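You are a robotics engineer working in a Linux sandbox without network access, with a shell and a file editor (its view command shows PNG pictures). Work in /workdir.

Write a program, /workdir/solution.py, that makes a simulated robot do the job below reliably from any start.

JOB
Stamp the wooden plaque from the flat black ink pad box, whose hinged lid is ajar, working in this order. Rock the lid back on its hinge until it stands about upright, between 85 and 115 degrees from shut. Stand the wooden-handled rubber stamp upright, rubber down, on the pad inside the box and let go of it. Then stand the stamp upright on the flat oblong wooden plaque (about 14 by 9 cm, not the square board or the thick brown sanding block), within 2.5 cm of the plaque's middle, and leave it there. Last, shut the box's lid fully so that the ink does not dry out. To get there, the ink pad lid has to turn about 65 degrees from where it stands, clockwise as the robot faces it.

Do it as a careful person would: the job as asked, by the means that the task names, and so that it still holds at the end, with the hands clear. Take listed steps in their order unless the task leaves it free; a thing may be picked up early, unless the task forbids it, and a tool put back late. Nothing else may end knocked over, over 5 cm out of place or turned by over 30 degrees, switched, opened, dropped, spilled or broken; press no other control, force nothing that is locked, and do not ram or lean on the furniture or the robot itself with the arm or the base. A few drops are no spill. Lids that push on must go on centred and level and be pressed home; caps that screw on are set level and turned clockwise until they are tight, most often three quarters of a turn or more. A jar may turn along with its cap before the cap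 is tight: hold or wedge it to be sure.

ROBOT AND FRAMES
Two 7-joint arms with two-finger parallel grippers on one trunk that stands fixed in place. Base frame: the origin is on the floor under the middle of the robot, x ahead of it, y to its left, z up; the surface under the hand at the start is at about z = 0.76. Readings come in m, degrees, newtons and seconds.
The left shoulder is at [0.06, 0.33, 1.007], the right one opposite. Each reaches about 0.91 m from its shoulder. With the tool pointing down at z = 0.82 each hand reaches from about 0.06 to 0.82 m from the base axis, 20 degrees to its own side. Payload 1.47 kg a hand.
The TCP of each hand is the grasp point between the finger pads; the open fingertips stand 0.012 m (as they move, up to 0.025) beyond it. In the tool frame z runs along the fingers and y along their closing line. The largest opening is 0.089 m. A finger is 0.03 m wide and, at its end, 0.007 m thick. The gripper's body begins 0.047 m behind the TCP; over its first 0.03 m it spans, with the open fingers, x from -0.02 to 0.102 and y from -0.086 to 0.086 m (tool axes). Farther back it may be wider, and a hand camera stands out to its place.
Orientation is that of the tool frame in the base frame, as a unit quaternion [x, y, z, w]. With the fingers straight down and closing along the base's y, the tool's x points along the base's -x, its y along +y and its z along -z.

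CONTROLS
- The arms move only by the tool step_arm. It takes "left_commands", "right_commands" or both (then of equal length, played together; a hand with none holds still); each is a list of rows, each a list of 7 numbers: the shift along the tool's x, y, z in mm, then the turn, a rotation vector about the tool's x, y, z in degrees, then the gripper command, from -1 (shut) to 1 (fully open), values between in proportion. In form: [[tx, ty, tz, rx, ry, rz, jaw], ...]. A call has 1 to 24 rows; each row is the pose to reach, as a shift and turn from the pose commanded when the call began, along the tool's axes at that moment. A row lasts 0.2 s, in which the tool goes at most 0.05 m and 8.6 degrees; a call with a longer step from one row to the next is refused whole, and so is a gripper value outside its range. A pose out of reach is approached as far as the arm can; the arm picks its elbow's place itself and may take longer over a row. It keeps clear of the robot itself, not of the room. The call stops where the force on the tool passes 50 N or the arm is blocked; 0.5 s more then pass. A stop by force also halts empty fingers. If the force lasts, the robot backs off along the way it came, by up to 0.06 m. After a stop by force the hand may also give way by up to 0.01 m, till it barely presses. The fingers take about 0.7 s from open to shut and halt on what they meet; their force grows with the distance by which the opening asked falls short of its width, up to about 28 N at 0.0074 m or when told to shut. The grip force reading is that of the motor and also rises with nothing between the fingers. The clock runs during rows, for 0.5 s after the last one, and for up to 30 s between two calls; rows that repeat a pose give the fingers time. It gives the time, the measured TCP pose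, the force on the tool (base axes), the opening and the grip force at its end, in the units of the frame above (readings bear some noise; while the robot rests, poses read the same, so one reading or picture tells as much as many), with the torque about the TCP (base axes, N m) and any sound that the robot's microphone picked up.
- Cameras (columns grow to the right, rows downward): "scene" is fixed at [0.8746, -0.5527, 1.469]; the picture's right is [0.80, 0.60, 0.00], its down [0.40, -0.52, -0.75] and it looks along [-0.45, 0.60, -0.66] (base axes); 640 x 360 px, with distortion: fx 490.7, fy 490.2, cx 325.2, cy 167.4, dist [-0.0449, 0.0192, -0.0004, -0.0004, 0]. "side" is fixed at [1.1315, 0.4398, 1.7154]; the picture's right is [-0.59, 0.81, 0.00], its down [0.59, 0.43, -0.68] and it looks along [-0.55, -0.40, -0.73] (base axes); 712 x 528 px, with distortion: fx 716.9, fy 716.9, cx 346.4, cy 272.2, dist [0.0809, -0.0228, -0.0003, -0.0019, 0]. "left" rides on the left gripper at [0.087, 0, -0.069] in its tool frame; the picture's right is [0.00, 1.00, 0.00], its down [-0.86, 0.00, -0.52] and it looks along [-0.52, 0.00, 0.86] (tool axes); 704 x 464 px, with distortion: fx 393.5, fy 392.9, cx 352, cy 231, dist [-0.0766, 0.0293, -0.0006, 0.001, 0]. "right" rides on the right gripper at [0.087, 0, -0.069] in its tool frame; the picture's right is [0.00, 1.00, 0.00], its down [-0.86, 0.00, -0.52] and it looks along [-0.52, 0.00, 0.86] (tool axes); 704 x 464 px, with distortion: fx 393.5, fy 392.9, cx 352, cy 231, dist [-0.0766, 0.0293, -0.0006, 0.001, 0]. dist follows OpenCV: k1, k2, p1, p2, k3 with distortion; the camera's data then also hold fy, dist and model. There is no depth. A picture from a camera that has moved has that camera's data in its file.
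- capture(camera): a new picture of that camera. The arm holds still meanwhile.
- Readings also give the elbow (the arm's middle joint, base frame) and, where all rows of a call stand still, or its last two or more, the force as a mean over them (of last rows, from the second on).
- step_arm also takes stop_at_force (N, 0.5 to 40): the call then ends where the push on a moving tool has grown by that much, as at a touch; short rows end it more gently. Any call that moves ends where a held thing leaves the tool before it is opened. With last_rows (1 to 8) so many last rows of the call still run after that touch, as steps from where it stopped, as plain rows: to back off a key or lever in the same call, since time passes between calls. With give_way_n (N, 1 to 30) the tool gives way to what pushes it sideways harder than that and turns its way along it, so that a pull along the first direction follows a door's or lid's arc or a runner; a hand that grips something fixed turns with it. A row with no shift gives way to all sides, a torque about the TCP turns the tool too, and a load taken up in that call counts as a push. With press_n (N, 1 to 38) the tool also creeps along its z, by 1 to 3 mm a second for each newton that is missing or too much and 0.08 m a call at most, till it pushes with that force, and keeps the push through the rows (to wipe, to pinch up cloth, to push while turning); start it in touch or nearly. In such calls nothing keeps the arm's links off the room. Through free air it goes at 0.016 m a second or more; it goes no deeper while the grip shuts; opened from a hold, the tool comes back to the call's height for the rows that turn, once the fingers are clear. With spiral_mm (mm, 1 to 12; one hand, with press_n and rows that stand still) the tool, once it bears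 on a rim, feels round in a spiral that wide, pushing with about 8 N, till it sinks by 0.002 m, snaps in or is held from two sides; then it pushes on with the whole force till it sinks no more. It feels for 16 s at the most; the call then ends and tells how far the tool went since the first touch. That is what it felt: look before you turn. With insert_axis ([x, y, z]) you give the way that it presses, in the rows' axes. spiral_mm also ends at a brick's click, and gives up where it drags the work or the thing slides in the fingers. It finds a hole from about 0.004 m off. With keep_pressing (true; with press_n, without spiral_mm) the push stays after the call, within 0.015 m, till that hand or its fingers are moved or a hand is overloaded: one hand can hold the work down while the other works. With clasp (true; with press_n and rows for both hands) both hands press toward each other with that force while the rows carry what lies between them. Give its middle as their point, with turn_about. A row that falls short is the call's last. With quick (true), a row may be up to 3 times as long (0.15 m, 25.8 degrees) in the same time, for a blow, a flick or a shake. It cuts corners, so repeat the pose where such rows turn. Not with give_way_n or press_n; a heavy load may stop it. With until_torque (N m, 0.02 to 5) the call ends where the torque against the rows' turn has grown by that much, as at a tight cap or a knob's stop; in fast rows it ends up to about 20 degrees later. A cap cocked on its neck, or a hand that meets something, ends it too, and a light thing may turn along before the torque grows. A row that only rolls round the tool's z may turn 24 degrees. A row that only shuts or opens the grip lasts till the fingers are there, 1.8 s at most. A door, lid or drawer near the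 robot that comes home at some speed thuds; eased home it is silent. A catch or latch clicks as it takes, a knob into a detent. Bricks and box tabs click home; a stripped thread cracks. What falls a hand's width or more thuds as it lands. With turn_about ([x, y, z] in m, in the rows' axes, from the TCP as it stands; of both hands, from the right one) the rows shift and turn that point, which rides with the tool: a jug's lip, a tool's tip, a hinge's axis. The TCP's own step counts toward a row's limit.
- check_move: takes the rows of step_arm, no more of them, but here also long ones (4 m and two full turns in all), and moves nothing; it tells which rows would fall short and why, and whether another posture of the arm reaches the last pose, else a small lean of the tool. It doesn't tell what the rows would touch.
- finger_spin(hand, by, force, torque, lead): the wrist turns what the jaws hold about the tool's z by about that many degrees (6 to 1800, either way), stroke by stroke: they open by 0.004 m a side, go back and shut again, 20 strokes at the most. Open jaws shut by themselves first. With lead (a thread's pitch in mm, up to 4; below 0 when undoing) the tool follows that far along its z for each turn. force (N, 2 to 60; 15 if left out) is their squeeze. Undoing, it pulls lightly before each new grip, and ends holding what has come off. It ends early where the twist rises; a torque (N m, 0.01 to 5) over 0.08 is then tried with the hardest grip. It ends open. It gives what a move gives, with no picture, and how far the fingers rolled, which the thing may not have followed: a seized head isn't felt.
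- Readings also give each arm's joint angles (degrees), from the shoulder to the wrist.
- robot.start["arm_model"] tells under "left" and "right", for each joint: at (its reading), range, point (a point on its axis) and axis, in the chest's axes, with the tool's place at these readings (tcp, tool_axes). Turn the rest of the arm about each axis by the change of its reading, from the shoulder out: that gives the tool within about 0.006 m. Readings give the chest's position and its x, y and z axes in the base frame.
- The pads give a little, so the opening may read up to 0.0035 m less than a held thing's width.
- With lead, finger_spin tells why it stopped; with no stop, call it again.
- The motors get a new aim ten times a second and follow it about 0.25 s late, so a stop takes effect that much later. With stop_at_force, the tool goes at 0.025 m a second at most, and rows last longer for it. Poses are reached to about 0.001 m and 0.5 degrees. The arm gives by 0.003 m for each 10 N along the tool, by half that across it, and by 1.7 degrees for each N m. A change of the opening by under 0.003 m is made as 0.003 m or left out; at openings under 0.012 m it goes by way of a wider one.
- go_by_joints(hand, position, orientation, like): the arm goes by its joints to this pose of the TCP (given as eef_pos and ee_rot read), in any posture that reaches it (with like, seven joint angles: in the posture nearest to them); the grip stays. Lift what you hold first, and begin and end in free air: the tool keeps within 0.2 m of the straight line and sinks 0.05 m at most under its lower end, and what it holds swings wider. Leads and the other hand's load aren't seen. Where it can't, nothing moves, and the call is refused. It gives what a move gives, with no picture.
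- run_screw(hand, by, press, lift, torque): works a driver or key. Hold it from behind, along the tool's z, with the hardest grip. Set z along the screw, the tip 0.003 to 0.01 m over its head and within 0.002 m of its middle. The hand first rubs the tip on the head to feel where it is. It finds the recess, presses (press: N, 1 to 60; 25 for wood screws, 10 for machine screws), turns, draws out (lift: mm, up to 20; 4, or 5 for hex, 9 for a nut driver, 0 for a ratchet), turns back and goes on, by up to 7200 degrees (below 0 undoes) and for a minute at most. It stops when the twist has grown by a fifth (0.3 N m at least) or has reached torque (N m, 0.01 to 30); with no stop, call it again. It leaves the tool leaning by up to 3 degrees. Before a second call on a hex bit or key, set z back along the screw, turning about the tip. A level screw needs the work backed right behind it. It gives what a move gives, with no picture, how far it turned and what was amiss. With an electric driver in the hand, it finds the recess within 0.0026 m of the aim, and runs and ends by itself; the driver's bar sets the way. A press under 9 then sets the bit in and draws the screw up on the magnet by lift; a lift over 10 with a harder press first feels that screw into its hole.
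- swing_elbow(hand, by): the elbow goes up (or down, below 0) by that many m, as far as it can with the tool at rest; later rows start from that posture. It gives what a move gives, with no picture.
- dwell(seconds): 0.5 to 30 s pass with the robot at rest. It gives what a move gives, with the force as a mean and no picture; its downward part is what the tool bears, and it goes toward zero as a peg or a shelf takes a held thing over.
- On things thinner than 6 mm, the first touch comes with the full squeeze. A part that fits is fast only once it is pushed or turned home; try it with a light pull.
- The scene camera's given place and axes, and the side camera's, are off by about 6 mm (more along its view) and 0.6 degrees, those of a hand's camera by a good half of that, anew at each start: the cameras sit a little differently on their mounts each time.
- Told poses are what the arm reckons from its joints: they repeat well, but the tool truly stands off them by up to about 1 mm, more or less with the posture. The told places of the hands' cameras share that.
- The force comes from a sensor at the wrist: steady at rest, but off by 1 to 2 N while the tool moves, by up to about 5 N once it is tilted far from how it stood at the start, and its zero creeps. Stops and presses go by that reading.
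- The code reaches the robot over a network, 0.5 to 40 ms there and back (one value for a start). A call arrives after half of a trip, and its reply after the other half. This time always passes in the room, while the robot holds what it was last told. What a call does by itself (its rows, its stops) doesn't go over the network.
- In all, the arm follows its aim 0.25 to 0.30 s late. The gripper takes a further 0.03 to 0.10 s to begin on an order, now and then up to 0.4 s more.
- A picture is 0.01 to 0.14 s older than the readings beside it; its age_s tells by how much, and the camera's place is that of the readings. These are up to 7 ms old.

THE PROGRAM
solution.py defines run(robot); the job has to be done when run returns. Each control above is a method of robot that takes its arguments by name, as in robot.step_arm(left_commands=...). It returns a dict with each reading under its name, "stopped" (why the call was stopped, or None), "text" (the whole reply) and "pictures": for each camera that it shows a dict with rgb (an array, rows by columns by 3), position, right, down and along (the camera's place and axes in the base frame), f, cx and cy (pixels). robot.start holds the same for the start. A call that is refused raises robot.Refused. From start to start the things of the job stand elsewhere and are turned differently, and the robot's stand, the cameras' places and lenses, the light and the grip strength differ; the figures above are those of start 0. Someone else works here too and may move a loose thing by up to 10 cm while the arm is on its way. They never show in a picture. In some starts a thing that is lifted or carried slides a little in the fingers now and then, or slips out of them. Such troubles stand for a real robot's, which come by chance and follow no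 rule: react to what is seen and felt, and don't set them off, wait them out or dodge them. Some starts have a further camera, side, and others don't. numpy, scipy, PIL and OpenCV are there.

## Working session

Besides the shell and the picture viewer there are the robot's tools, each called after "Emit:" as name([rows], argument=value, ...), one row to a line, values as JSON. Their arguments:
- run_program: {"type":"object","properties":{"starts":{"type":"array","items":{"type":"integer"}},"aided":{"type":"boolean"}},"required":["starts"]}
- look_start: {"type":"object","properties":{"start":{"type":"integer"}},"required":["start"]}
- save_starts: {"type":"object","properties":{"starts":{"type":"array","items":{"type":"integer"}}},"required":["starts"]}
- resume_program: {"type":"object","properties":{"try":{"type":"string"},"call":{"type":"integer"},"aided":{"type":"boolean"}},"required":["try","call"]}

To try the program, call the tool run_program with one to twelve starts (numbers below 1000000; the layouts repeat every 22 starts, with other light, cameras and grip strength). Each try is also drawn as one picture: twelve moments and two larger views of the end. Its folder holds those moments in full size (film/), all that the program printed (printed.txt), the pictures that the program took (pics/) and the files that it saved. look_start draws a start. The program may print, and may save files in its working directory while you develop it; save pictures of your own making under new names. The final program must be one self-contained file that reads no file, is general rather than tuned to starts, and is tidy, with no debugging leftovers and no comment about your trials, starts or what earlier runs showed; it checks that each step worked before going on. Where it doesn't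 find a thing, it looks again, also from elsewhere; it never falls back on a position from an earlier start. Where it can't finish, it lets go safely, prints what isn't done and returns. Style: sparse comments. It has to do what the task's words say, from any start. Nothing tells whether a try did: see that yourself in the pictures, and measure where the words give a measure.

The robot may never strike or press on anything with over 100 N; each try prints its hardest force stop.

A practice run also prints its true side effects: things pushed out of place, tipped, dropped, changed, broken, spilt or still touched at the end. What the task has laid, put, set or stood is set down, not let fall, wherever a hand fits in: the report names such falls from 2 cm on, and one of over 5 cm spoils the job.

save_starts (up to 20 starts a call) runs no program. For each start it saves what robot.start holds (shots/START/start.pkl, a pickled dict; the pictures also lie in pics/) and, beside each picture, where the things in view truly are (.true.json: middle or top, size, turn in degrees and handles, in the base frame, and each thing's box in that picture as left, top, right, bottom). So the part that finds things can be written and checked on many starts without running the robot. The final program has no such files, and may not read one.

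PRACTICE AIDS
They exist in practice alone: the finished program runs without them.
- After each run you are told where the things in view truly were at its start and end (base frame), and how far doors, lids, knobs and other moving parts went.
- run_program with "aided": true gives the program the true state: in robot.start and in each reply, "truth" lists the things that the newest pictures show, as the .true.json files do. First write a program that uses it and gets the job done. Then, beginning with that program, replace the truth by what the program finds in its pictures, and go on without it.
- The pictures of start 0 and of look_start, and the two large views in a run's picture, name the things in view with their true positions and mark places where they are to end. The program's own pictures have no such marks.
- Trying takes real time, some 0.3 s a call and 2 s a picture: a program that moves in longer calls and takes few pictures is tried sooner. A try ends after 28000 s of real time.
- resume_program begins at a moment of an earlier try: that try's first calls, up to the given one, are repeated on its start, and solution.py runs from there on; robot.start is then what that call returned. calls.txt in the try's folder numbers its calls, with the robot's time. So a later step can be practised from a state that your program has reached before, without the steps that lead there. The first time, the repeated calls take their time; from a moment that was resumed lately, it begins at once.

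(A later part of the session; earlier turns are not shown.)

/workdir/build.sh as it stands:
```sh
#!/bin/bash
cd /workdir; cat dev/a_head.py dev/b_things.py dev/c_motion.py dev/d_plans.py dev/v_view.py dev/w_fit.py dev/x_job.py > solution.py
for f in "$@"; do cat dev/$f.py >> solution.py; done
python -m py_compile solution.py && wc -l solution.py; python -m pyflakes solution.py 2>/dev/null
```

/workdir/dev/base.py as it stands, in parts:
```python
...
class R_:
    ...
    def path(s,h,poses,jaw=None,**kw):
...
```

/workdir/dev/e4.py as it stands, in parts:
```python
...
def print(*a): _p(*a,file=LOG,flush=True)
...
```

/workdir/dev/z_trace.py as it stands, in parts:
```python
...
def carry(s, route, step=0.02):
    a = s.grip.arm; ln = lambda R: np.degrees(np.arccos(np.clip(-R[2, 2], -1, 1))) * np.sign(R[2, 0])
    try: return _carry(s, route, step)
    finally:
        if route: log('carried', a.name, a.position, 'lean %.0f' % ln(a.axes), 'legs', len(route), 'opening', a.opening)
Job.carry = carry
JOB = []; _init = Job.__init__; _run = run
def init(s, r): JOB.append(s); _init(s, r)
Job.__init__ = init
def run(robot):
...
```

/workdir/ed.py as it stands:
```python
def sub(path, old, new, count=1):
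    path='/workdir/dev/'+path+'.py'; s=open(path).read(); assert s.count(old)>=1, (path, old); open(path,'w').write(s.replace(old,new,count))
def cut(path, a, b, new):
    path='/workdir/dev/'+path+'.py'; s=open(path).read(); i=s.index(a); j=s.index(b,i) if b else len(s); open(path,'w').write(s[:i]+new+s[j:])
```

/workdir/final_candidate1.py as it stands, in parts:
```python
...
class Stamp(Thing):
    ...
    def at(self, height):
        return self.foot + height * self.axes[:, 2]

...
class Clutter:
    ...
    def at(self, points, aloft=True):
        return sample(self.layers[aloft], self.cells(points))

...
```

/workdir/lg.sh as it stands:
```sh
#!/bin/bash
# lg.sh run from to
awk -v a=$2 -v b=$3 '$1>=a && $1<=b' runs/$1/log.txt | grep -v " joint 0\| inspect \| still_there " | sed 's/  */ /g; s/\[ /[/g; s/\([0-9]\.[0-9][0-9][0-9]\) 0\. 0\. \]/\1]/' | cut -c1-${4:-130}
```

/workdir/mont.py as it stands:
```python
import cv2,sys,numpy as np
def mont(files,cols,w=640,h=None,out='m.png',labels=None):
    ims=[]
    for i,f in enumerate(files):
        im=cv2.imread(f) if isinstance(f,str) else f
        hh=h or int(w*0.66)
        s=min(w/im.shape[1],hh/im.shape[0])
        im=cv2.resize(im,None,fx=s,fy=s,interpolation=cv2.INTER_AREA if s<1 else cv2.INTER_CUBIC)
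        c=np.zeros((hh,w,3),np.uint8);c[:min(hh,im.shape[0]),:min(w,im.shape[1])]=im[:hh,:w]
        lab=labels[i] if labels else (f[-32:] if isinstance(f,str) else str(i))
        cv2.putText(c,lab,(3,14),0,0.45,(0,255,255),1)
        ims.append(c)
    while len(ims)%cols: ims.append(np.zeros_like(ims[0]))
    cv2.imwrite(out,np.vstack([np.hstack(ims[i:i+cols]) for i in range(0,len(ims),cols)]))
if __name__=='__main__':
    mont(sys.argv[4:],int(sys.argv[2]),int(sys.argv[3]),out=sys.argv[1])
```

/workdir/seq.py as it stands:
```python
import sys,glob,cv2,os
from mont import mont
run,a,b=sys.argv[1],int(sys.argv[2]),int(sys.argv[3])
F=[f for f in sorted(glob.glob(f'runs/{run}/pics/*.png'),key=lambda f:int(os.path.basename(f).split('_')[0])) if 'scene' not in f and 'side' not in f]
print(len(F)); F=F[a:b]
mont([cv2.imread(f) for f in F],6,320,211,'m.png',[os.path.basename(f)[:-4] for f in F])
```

View /workdir/m.png

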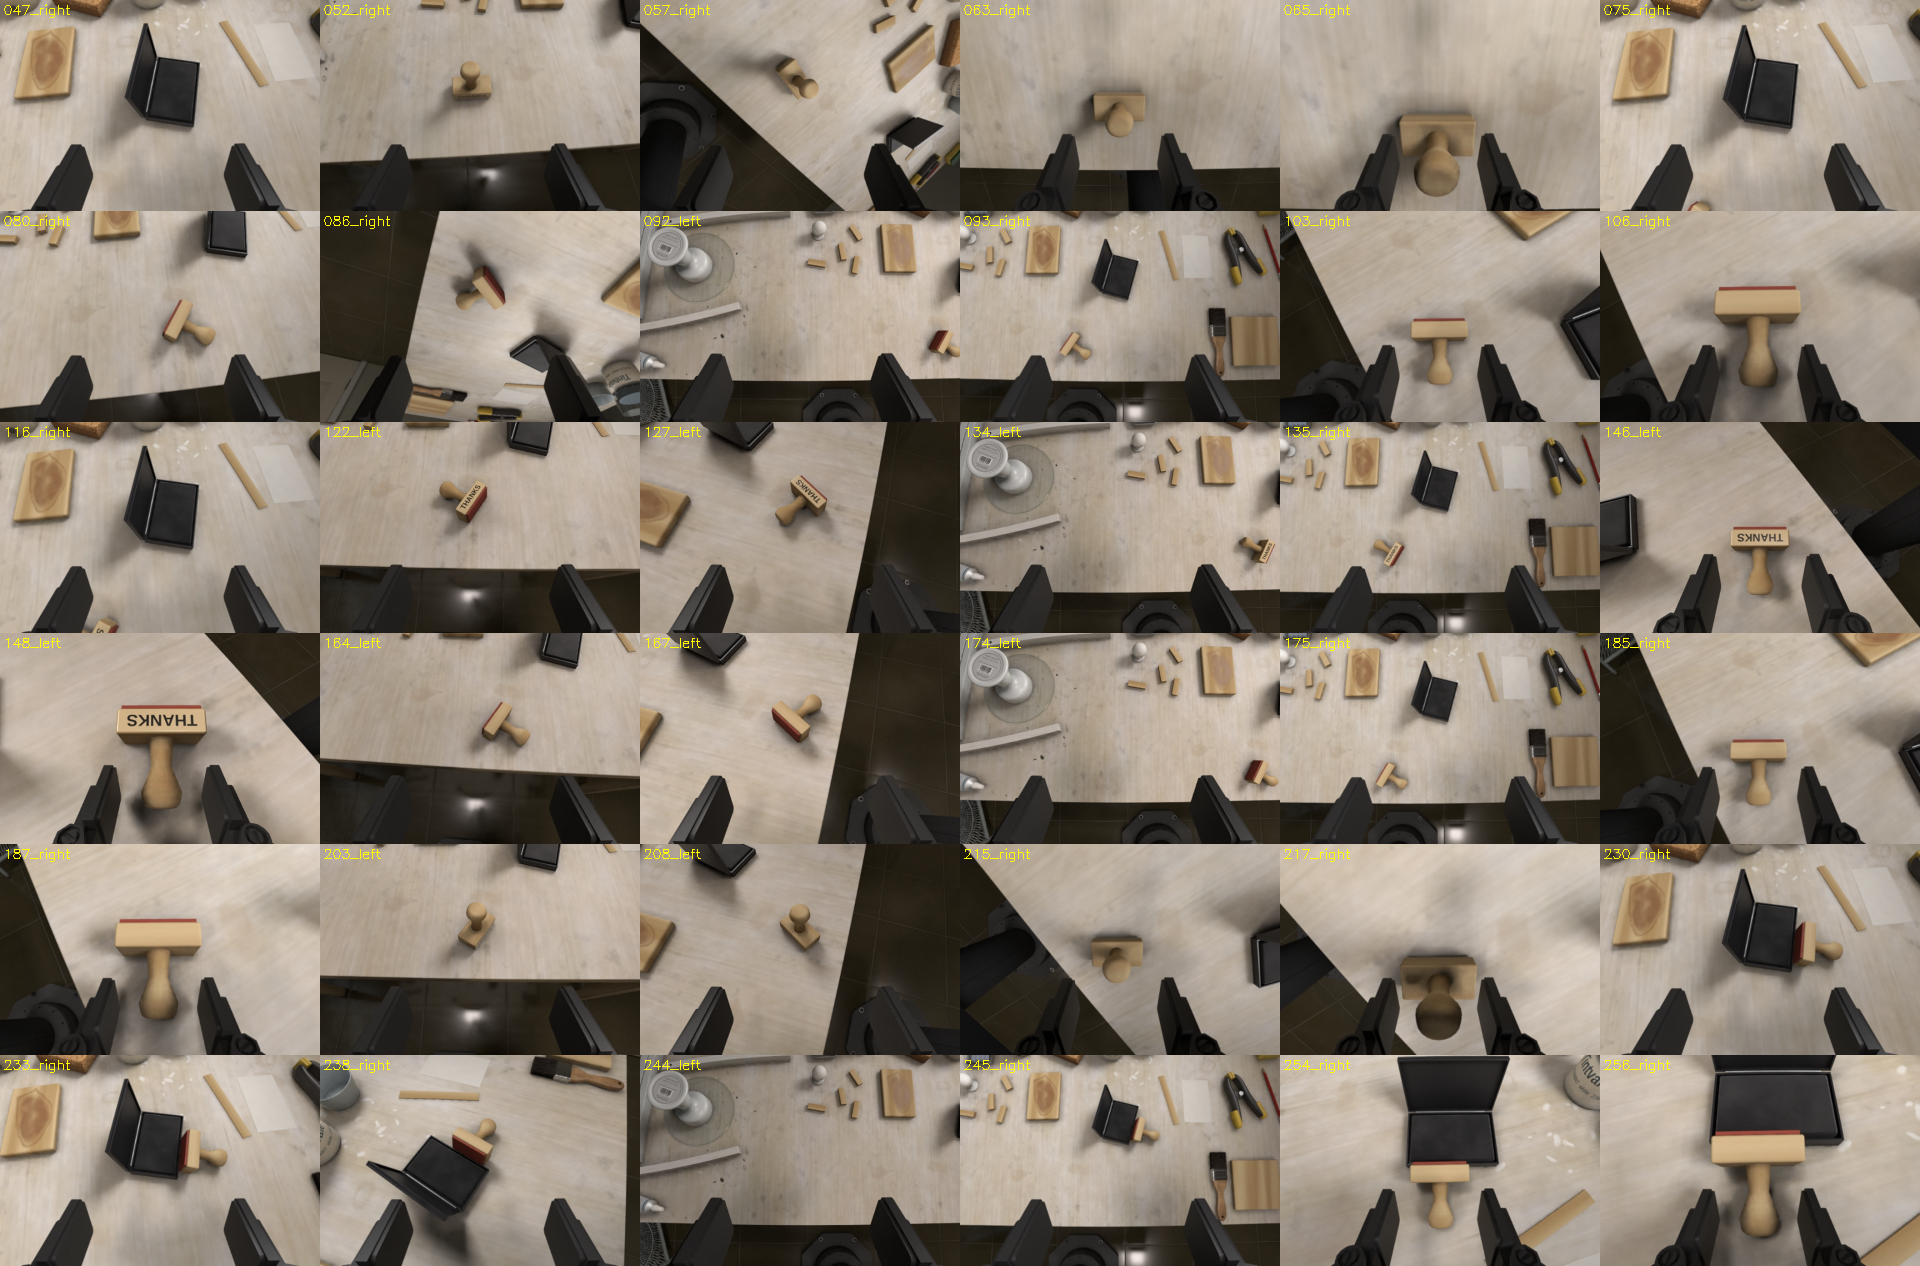

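```bash
cd /workdir && python seq.py 022_start1010 44 80
```

```text
89
```

View /workdir/m.png

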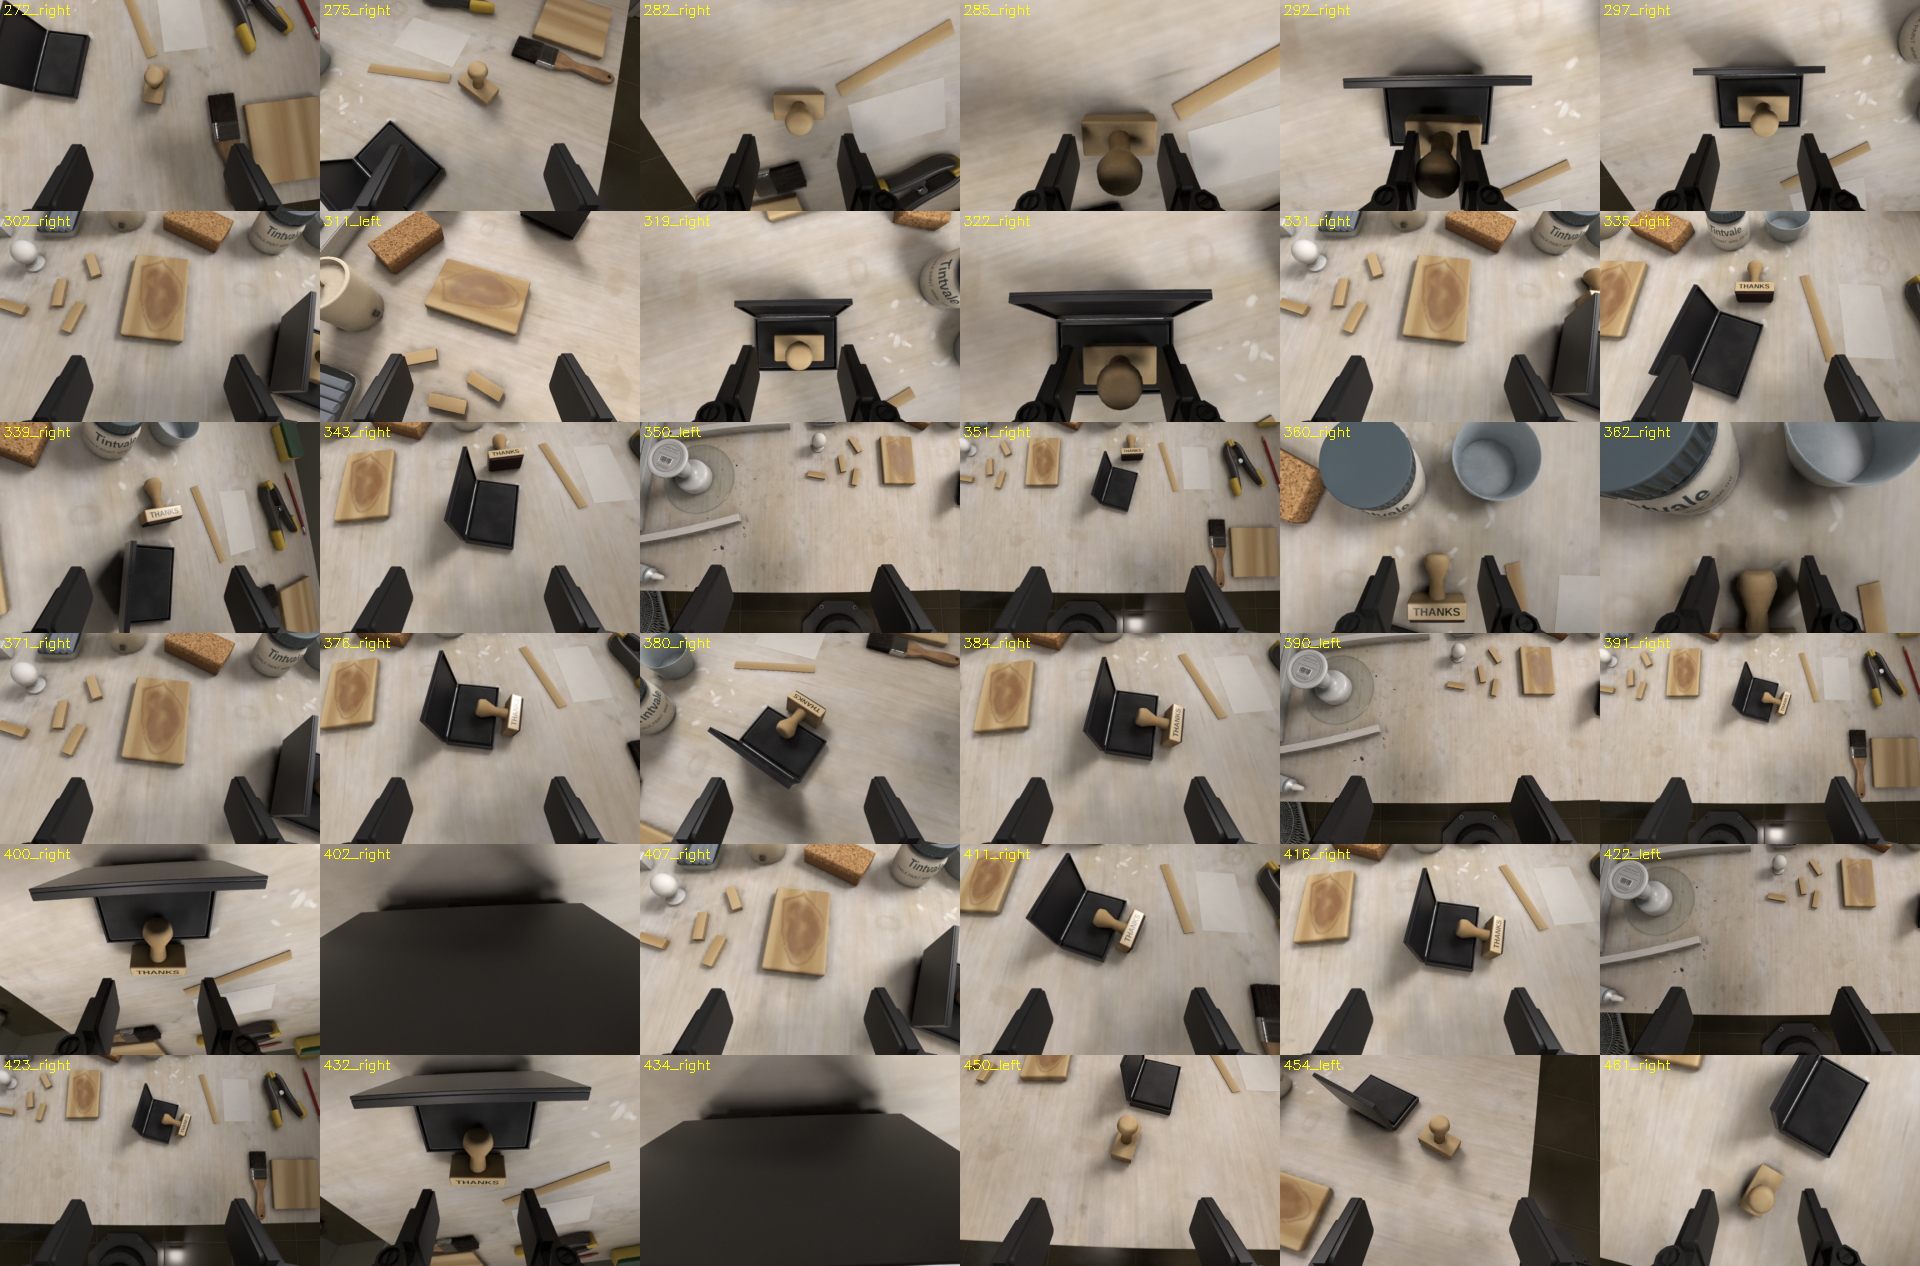

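```bash
cd /workdir && cat > padvis.py <<'E'
"""For each try: the hand's picture taken just after letting go on the pad (first hover picture after the stamp was carried over the box)."""
import sys,glob,cv2,os,json,numpy as np
from mont import mont
ims=[];lab=[]
for d in sorted(glob.glob(f'runs/{sys.argv[1]}_*')):
    F=sorted(glob.glob(d+'/pics/*.png'),key=lambda f:int(os.path.basename(f).split('_')[0]))
    name=[os.path.basename(f)[:-4] for f in F]; pick=None
    for i in range(4,len(F)-3):
        # a look by the fixed cameras alone marks the carry toward the pad
        if name[i].endswith('scene') and int(name[i].split('_')[0])-int(name[i-1].split('_')[0])>1:
            k=i+2 if name[i+1].endswith('side') else i+1
            if int(name[k].split('_')[0])-int(name[k-1].split('_')[0])<=3 and int(name[k+1].split('_')[0])-int(name[k].split('_')[0])<=7: pick=k+1
    ims.append(cv2.imread(F[pick]) if pick else np.zeros((464,704,3),np.uint8)); lab.append(d[9:]+' '+(name[pick] if pick else '?'))
mont(ims,4,440,290,'m.png',lab)
E
python padvis.py 022 && echo done
```

```text
done
```

View /workdir/m.png

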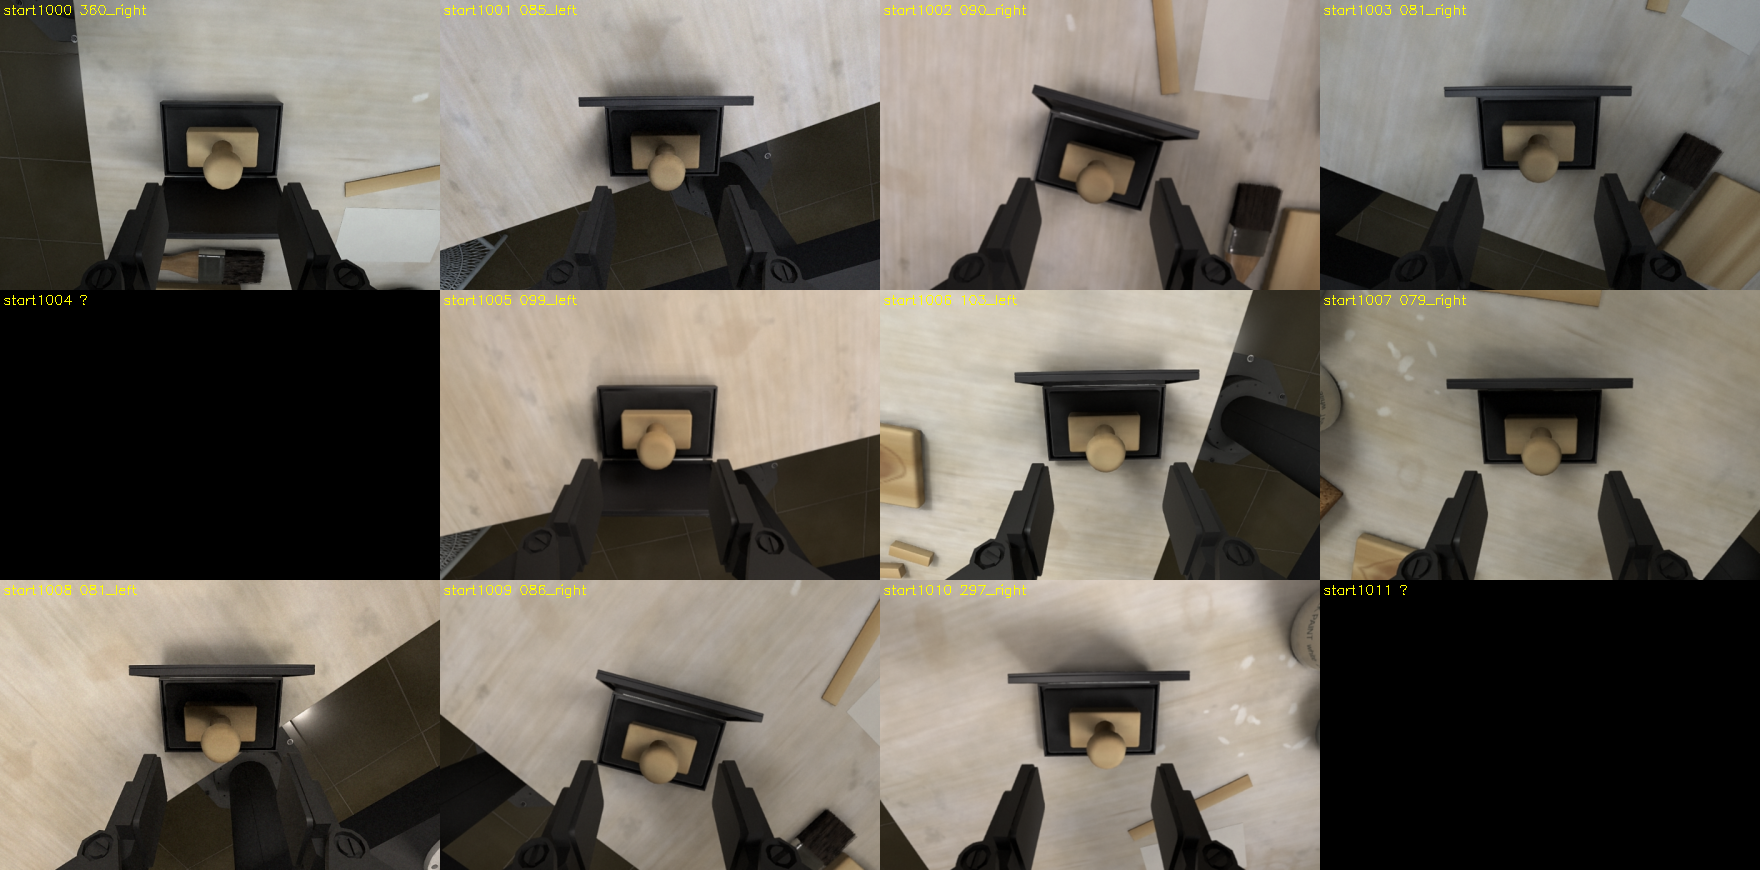

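```bash
cd /workdir && python - <<'E'
import glob,os,cv2
from mont import mont
ims=[];lab=[]
for run,a,b in (('022_start1004',8,26),('022_start1011',4,22)):
    F=[f for f in sorted(glob.glob(f'runs/{run}/pics/*.png'),key=lambda f:int(os.path.basename(f).split('_')[0])) if 'scene' not in f and 'side' not in f][a:b]
    ims+=[cv2.imread(f) for f in F]; lab+=[run[9:]+' '+os.path.basename(f)[:-4] for f in F]
mont(ims,6,320,211,'m2.png',lab)
E
python seq.py 022_start1000 10 64 && python - <<'E'
import cv2
im=cv2.imread('/workdir/m.png'); cv2.imwrite('/workdir/m.png',cv2.resize(im,None,fx=.8,fy=.8,interpolation=cv2.INTER_AREA))
E
```

```text
71
```

View /workdir/m2.png

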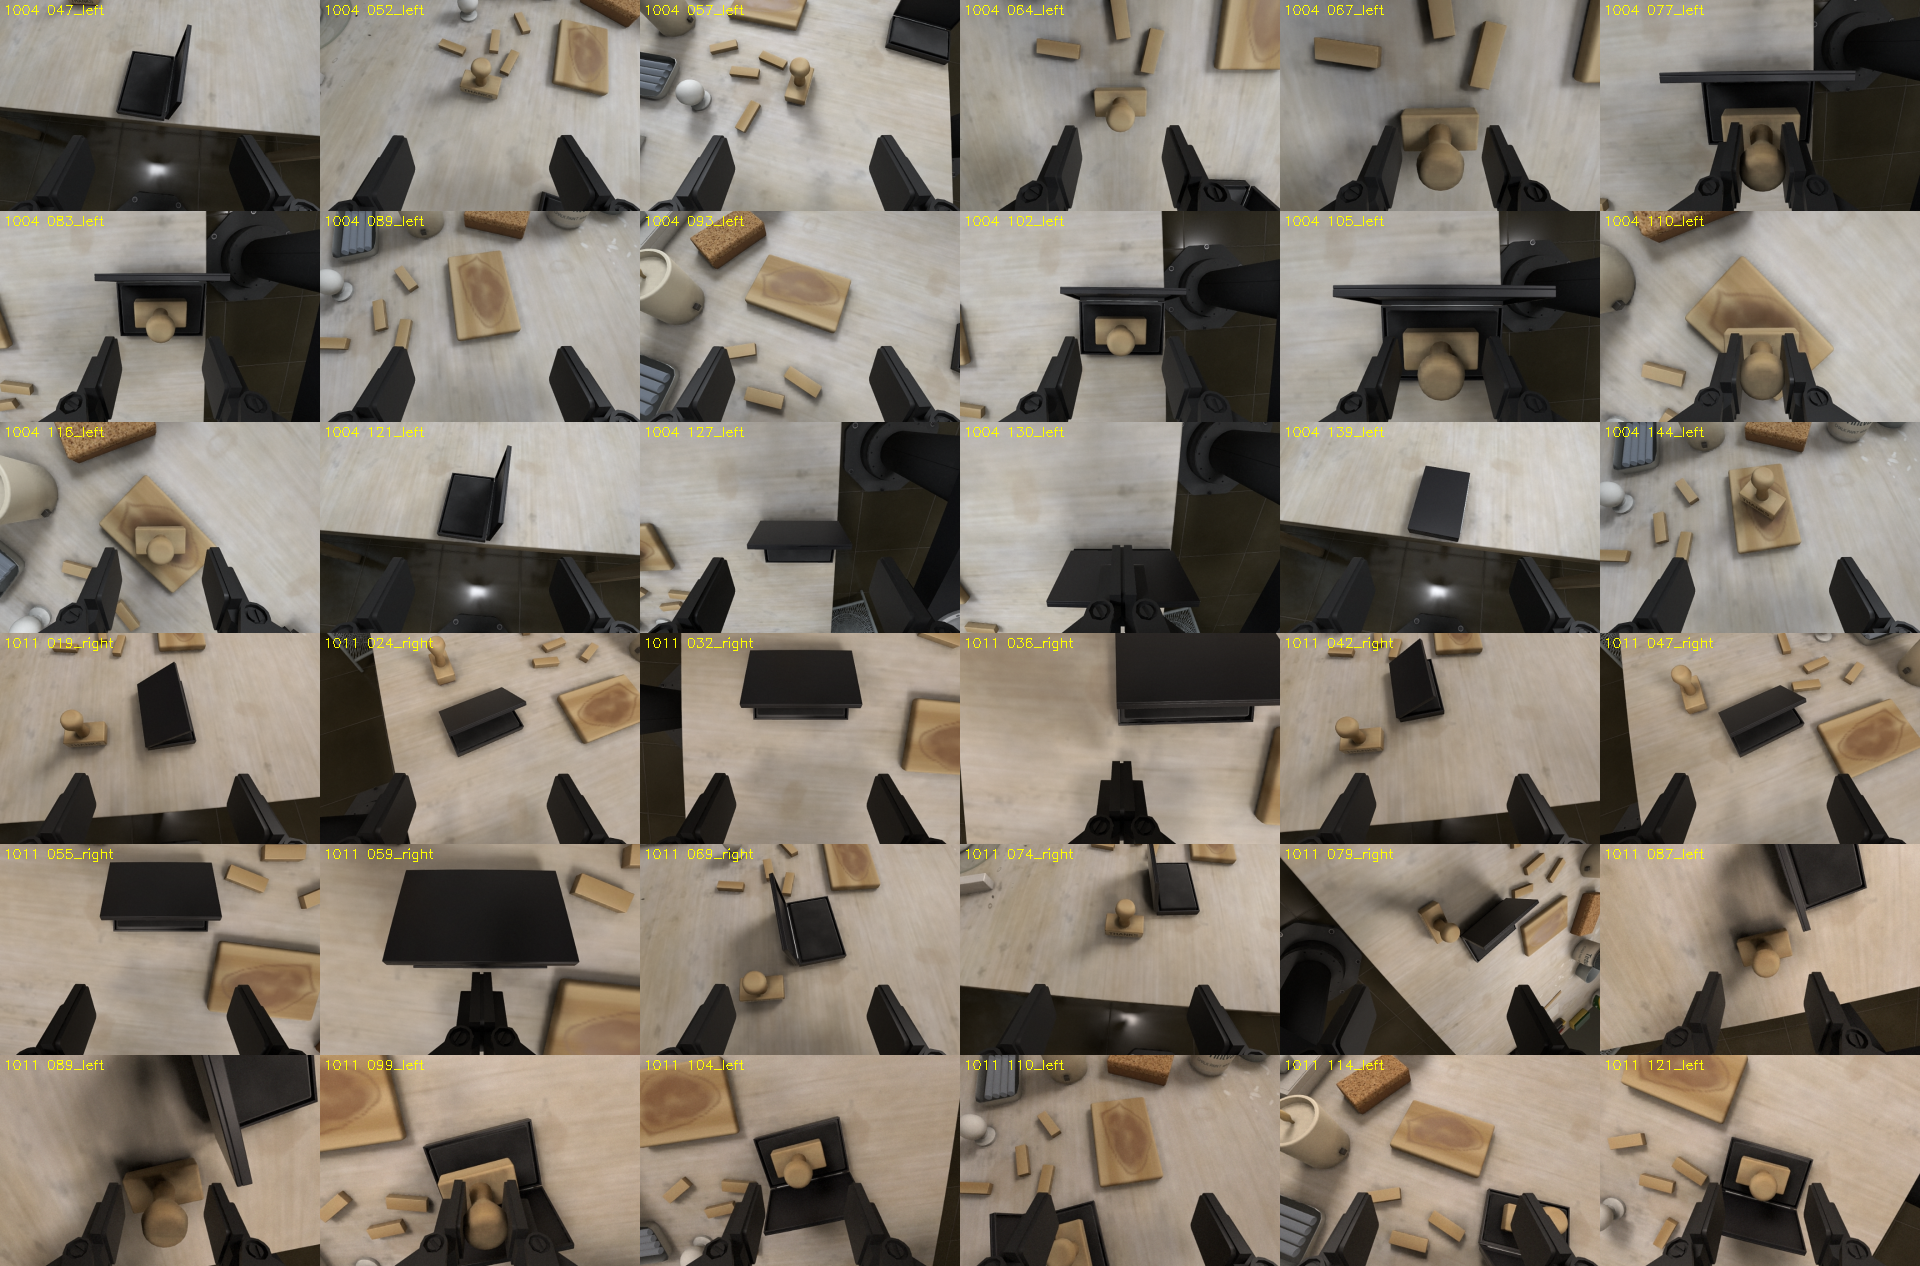

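View /workdir/m.png

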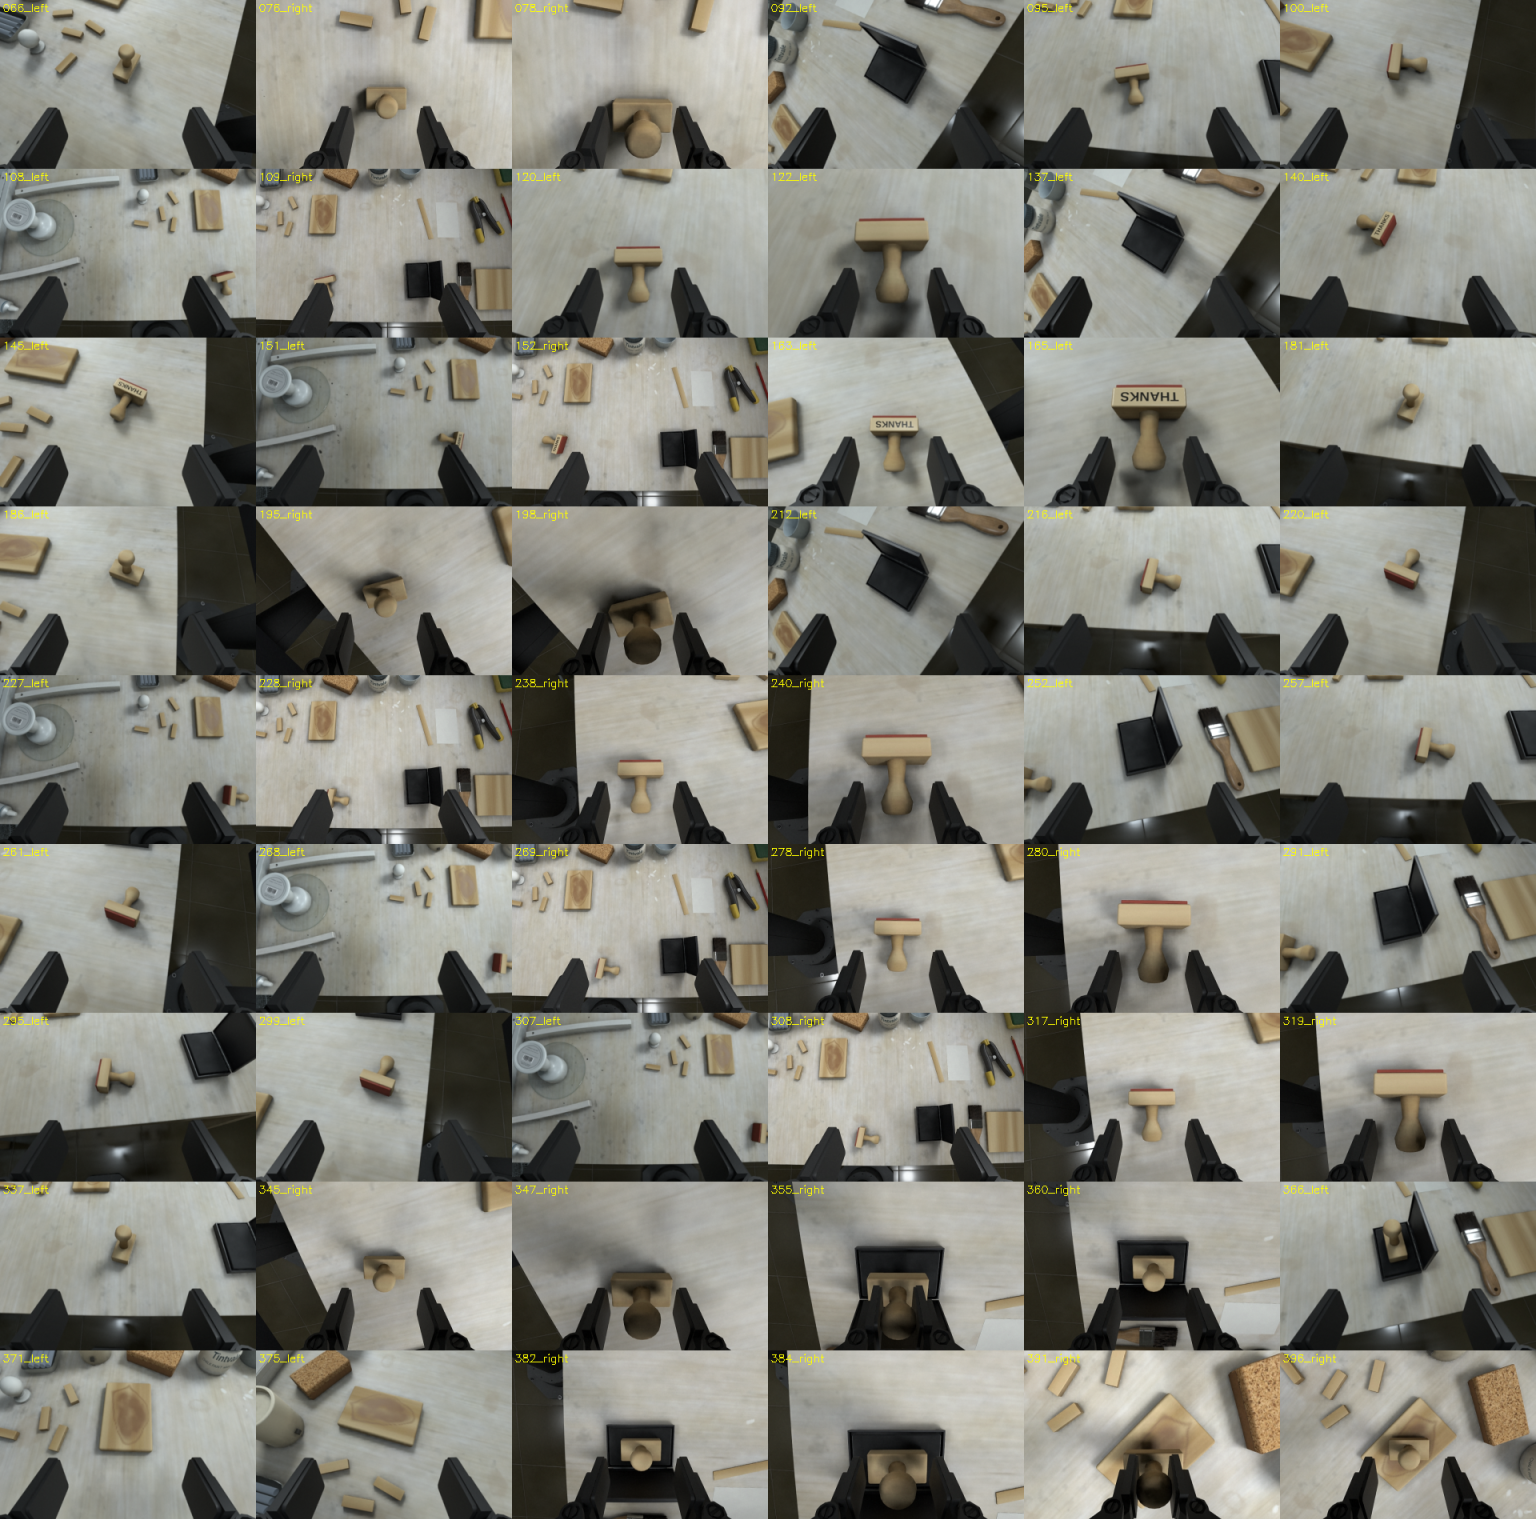

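```bash
cd /workdir && python - <<'E'
exec(open('ed.py').read())
sub('x_job','tries=7','tries=15')
sub('z_trace',"""        if route: log('carried', a.name, a.position, 'lean %.0f' % ln(a.axes), 'legs', len(route), 'opening', a.opening)
""","""        if route: log('carried', a.name, a.position, 'lean %.0f' % ln(a.axes), 'legs', len(route), 'opening', a.opening)
        elif s.grip:
            g = s.grip; p = TR.get('rubber stamp', {}); knob = (s.known[Stamp].at(g.hold.height) - a.position) @ a.axes
            log('held', a.name, 'w', g.hold.width, 'lean %.0f' % ln(a.axes), 'opening', a.opening, 'force', a.reading[a.name + '_grasp_force'], 'knob in tool', np.int32(np.round(knob * 1000)), 'F', a.reading[a.name + '_contact_force'])
""")
E
./build.sh z_trace
```

```text
1463 solution.py
```

Emit:
run_program(starts=[1000,1010], aided=true)

```text
start 1000: the program ran to its end; ended at 344 s after 170 calls; force stops 0; side effects: none; picture: runs/023_start1000/film.png
truly, at the start (base frame, m): ink pad lid middle [0.53, -0.353, 0.797], turned to 34.8 degrees (shut 0.0, open 180.0); rubber stamp middle [0.588, 0.15, 0.794], turned -90.0 degrees; ink pad middle [0.53, -0.345, 0.767], turned -178.0 degrees; wooden plaque top [0.75, -0.03, 0.774], turned 0.0 degrees; paint brush middle [0.5, -0.5, 0.767], turned 0.0 degrees; small wooden block middle [0.7, 0.09, 0.765], turned -12.0 degrees; square base board middle [0.5, -0.6, 0.766], turned 0.0 degrees; wooden plaque middle [0.75, -0.03, 0.767], turned 0.0 degrees; small wooden block middle [0.738, 0.125, 0.765], turned 8.0 degrees; small wooden block middle [0.705, 0.195, 0.765], turned 80.0 degrees; small wooden block middle [0.795, 0.085, 0.765], turned 30.0 degrees; wooden finial middle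 [0.79, 0.19, 0.785], turned 0.0 degrees; stir stick middle [0.738, -0.378, 0.761], turned 14.0 degrees; index card middle [0.735, -0.456, 0.76], turned 0.0 degrees
truly, at the end (base frame, m): ink pad lid middle [0.531, -0.344, 0.777], turned to -0.0 degrees (shut 0.0, open 180.0); rubber stamp middle [0.749, -0.028, 0.808], turned 151.0 degrees; ink pad middle [0.531, -0.346, 0.767], turned -178.0 degrees; wooden plaque top [0.749, -0.029, 0.774], turned 0.0 degrees; adhesive tube cap middle [0.437, 0.597, 0.779], turned -9.0 degrees; square base board middle [0.5, -0.6, 0.766], turned 0.0 degrees; paint brush middle [0.5, -0.5, 0.767], turned 0.0 degrees; wooden slat middle [0.55, 0.569, 0.773], turned 101.0 degrees; craft adhesive tube middle [0.446, 0.659, 0.771], turned -9.0 degrees; candle holder middle [0.699, 0.523, 0.822], turned 0.0 degrees; round glass plate middle [0.701, 0.52, 0.762], turned 0.0 degrees; spring clamp middle [0.732, -0.554, 0.773], turned 21.0 degrees; index card middle [0.735, -0.456, 0.76], turned 0.0 degrees; pencil middle [0.75, -0.68, 0.764], turned 12.0 degrees; stir stick middle [0.738, -0.378, 0.761], turned 14.0 degrees
truly, parts that move: ink pad lid turns from 0 (shut) to 180 (open) degrees: 34.8 at the start, -0 to 98.1 on the way, -0 at the end; battery candle button slides from 0 (shut) to 3 (open) mm: -0 at the start, -0 to -0 on the way, -0 at the end
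calls 170 pics 35 sim 344 cpu 112 ['97:the stamp is not held properly']

start 1010: the program ran to its end; ended at 279 s after 133 calls; force stops 0; side effects: none; picture: runs/023_start1010/film.png
truly, at the start (base frame, m): ink pad lid middle [0.722, -0.235, 0.797], turned to 34.8 degrees (shut 0.0, open 180.0); rubber stamp middle [0.552, 0.122, 0.794], turned -90.0 degrees; ink pad middle [0.72, -0.243, 0.767], turned -15.0 degrees; wooden plaque top [0.8, -0.03, 0.774], turned 0.0 degrees; paint brush middle [0.55, -0.5, 0.767], turned 0.0 degrees; square base board middle [0.55, -0.6, 0.766], turned 0.0 degrees; stir stick middle [0.788, -0.378, 0.761], turned 14.0 degrees; index card middle [0.785, -0.456, 0.76], turned 0.0 degrees; spring clamp middle [0.782, -0.554, 0.773], turned 21.0 degrees; small wooden block middle [0.75, 0.09, 0.765], turned -12.0 degrees; small wooden block middle [0.755, 0.195, 0.765], turned 80.0 degrees; small wooden block middle [0.788, 0.125, 0.765], turned 8.0 degrees
truly, at the end (base frame, m): ink pad lid middle [0.72, -0.244, 0.777], turned to -0.0 degrees (shut 0.0, open 180.0); rubber stamp middle [0.796, -0.027, 0.808], turned -60.0 degrees; ink pad middle [0.72, -0.243, 0.767], turned -15.0 degrees; wooden plaque top [0.8, -0.03, 0.774], turned 0.0 degrees; adhesive tube cap middle [0.487, 0.597, 0.779], turned -9.0 degrees; craft adhesive tube middle [0.496, 0.659, 0.771], turned -9.0 degrees; square base board middle [0.55, -0.6, 0.766], turned 0.0 degrees; paint brush middle [0.55, -0.5, 0.767], turned 0.0 degrees; wooden slat middle [0.6, 0.569, 0.773], turned 101.0 degrees; candle holder middle [0.749, 0.523, 0.822], turned 0.0 degrees; round glass plate middle [0.751, 0.52, 0.762], turned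 0.0 degrees; spring clamp middle [0.782, -0.554, 0.773], turned 21.0 degrees; wooden slat middle [0.771, 0.687, 0.773], turned -5.0 degrees; wooden slat middle [0.785, 0.665, 0.773], turned -5.0 degrees; index card middle [0.785, -0.456, 0.76], turned 0.0 degrees
truly, parts that move: ink pad lid turns from 0 (shut) to 180 (open) degrees: 34.8 at the start, -0 to 98.4 on the way, -0 at the end; battery candle button slides from 0 (shut) to 3 (open) mm: -0 at the start, -0 to -0 on the way, -0 at the end
calls 133 pics 30 sim 278 cpu 107 []
```

```bash
cd /workdir && cat > st1.py <<'E'
import glob,re,collections
C=collections.Counter()
for f in sorted(glob.glob('runs/01[3-9]_*/log.txt')+glob.glob('runs/02*_*/log.txt')):
    ev=[];cur=None
    for l in open(f):
        m=re.search(r' pick_up Stamp',l)
        if m: cur=dict(k='L' if 'tilt' in l else 'U',n=0,t=None)
        if not cur: continue
        t=float(l.split()[1])
        if ' carried ' in l:
            cur['n']+=1
            if cur['t'] is None: cur['t']=t
        if 'not in the fingers' in l or 'not held prop' in l: ev.append(cur['k']+'x%d'%cur['n']); cur=None
        elif 'Setback' in l: cur=None
        elif ' set_down ' in l: ev.append(cur['k']); cur=None
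    if any('x' in e for e in ev):
        print(f[5:-8],' '.join(ev))
        for e in ev: C[e[0],'x' in e]+=1
    else:
        for e in ev: C['calm',e[0]]+=1
print(C)
E
python st1.py; grep -h " held " runs/023*/log.txt | cut -c1-170; ./lg.sh 023_start1000 93 135 150 | grep -v "pic \|locate\|matches (\|candidates\|survey\|agree"
```

```text
016_start236 U Lx2 L Ux2 L U
016_start242 Ux2 L U Lx2 L Ux2 L U
016_start244 Ux1 Lx2 L U U
016_start245 Ux2 L U
016_start246 Ux2 L U L Lx2 U
016_start247 Ux2 L U L
017_start246 L U Ux2 U
019_start236 U L Ux2 U
019_start249 U L Ux2 U
020_start301 U Ux2 L Ux2 L U
020_start303 Ux2 L Ux2 L U U
020_start307 U L L Ux2 U
021_start309 Ux1 L L U Ux2 Ux2 U
023_start1000 U Ux2 U
Counter({('calm', 'U'): 85, ('U', False): 26, ('calm', 'L'): 23, ('L', False): 22, ('U', True): 19, ('L', True): 4})
 63   169    held right w 0.027 lean 22 opening 0.0263 force 23.3 knob in tool [1 1 4] F [-0.2, 0.1, 0.5]
 94   219    held right w 0.027 lean 22 opening 0.0263 force 22.3 knob in tool [0 0 2] F [-1.4, 1.1, -0.6]
 97   226    !! Setback the stamp is not held properly
 98   226   stopped stopped in row 1 (right hand): the held thing left the tool; the comma [ 0.748 -0.029  0.858]
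127   278    held right w 0.027 lean 22 opening 0.0272 force 23.2 knob in tool [0 2 3] F [-0.9, 0.5, 0.1]
 54   133    held right w 0.027 lean 12 opening 0.0264 force 26.5 knob in tool [1 0 3] F [-0.1, 0.0, -0.2]
 88   192    held right w 0.027 lean 30 opening 0.0264 force 26.3 knob in tool [0 0 3] F [-0.3, 0.3, -0.2]
 93 218 -> Stamp[0.531 -0.343 0.774 2.928]~0mm
 94 219 held right w 0.027 lean 22 opening 0.0263 force 22.3 knob in tool [0 0 2] F [-1.4, 1.1, -0.6]
 95 221 carried right [0.531 -0.345 0.859] lean 22 legs 1 opening 0.0263
 95 221 -> Plaque[0.749 -0.028 0.76 180.177]~2mm
 95 221 bring_over Plaque[0.749 -0.028 0.76 180.177]~2mm
 97 221 TILT 0 9 [0.738, -0.04, 0.81]
 97 226 carried right [0.749 -0.029 0.858] lean 22 legs 23 opening 0.0143
 97 226 !! Setback the stamp is not held properly
 97 226 clear_hands
 98 226 stopped stopped in row 1 (right hand): the held thing left the tool; the comma [0.748 -0.029 0.858]
 99 226 TILT 12 0 [0.741, -0.034, 0.808]
100 229 stand_stamp_on Plaque
104 234 -> Plaque[0.749 -0.029 0.76 180.181]~2mm
104 234 -> Plaque[0.749 -0.029 0.76 180.181]~2mm
111 245 -> Stamp[0.741 -0.033 0.773 149.984 -0.314 -0.676]~2mm
111 245 -> Stamp[0.741 -0.033 0.774 149.984]~1mm
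116 260 -> Box[0.529 -0.345 0.76 92.223 93.284]~8mm
116 260 -> Box[0.529 -0.345 0.76 92.223 93.284]~8mm
116 260 pick_up Stamp[0.741 -0.033 0.774 149.984]~1mm .
124 273 -> Stamp[0.741 -0.034 0.774 149.25 0. 0. ]~1mm
126 277 -> Stamp[0.742 -0.035 0.774 149.47 0. 0. ]~1mm
127 278 held right w 0.027 lean 22 opening 0.0272 force 23.2 knob in tool [0 2 3] F [-0.9, 0.5, 0.1]
128 280 carried right [0.74 -0.035 0.859] lean 22 legs 1 opening 0.0272
128 280 -> Plaque[0.749 -0.029 0.76 180.181]~0mm
128 280 bring_over Plaque[0.749 -0.029 0.76 180.181]~0mm
130 281 carried right [0.747 -0.029 0.859] lean 22 legs 1 opening 0.0272
131 281 -> Plaque[0.75 -0.028 0.76 180.015]~1mm
131 281 -> (Plaque[0.75 -0.028 0.76 180.015]~1mm ([0.748 -0.028 0.835] .))
131 281 set_down ([0.748 -0.028 0.835] .)
132 282 carried right [0.748 -0.028 0.859] lean 22 legs 1 opening 0.0272
133 286 stopped stopped in row 19 (right hand): the force on the tool changed by as mu [0.748 -0.028 0.834]
135 289 -> right
```

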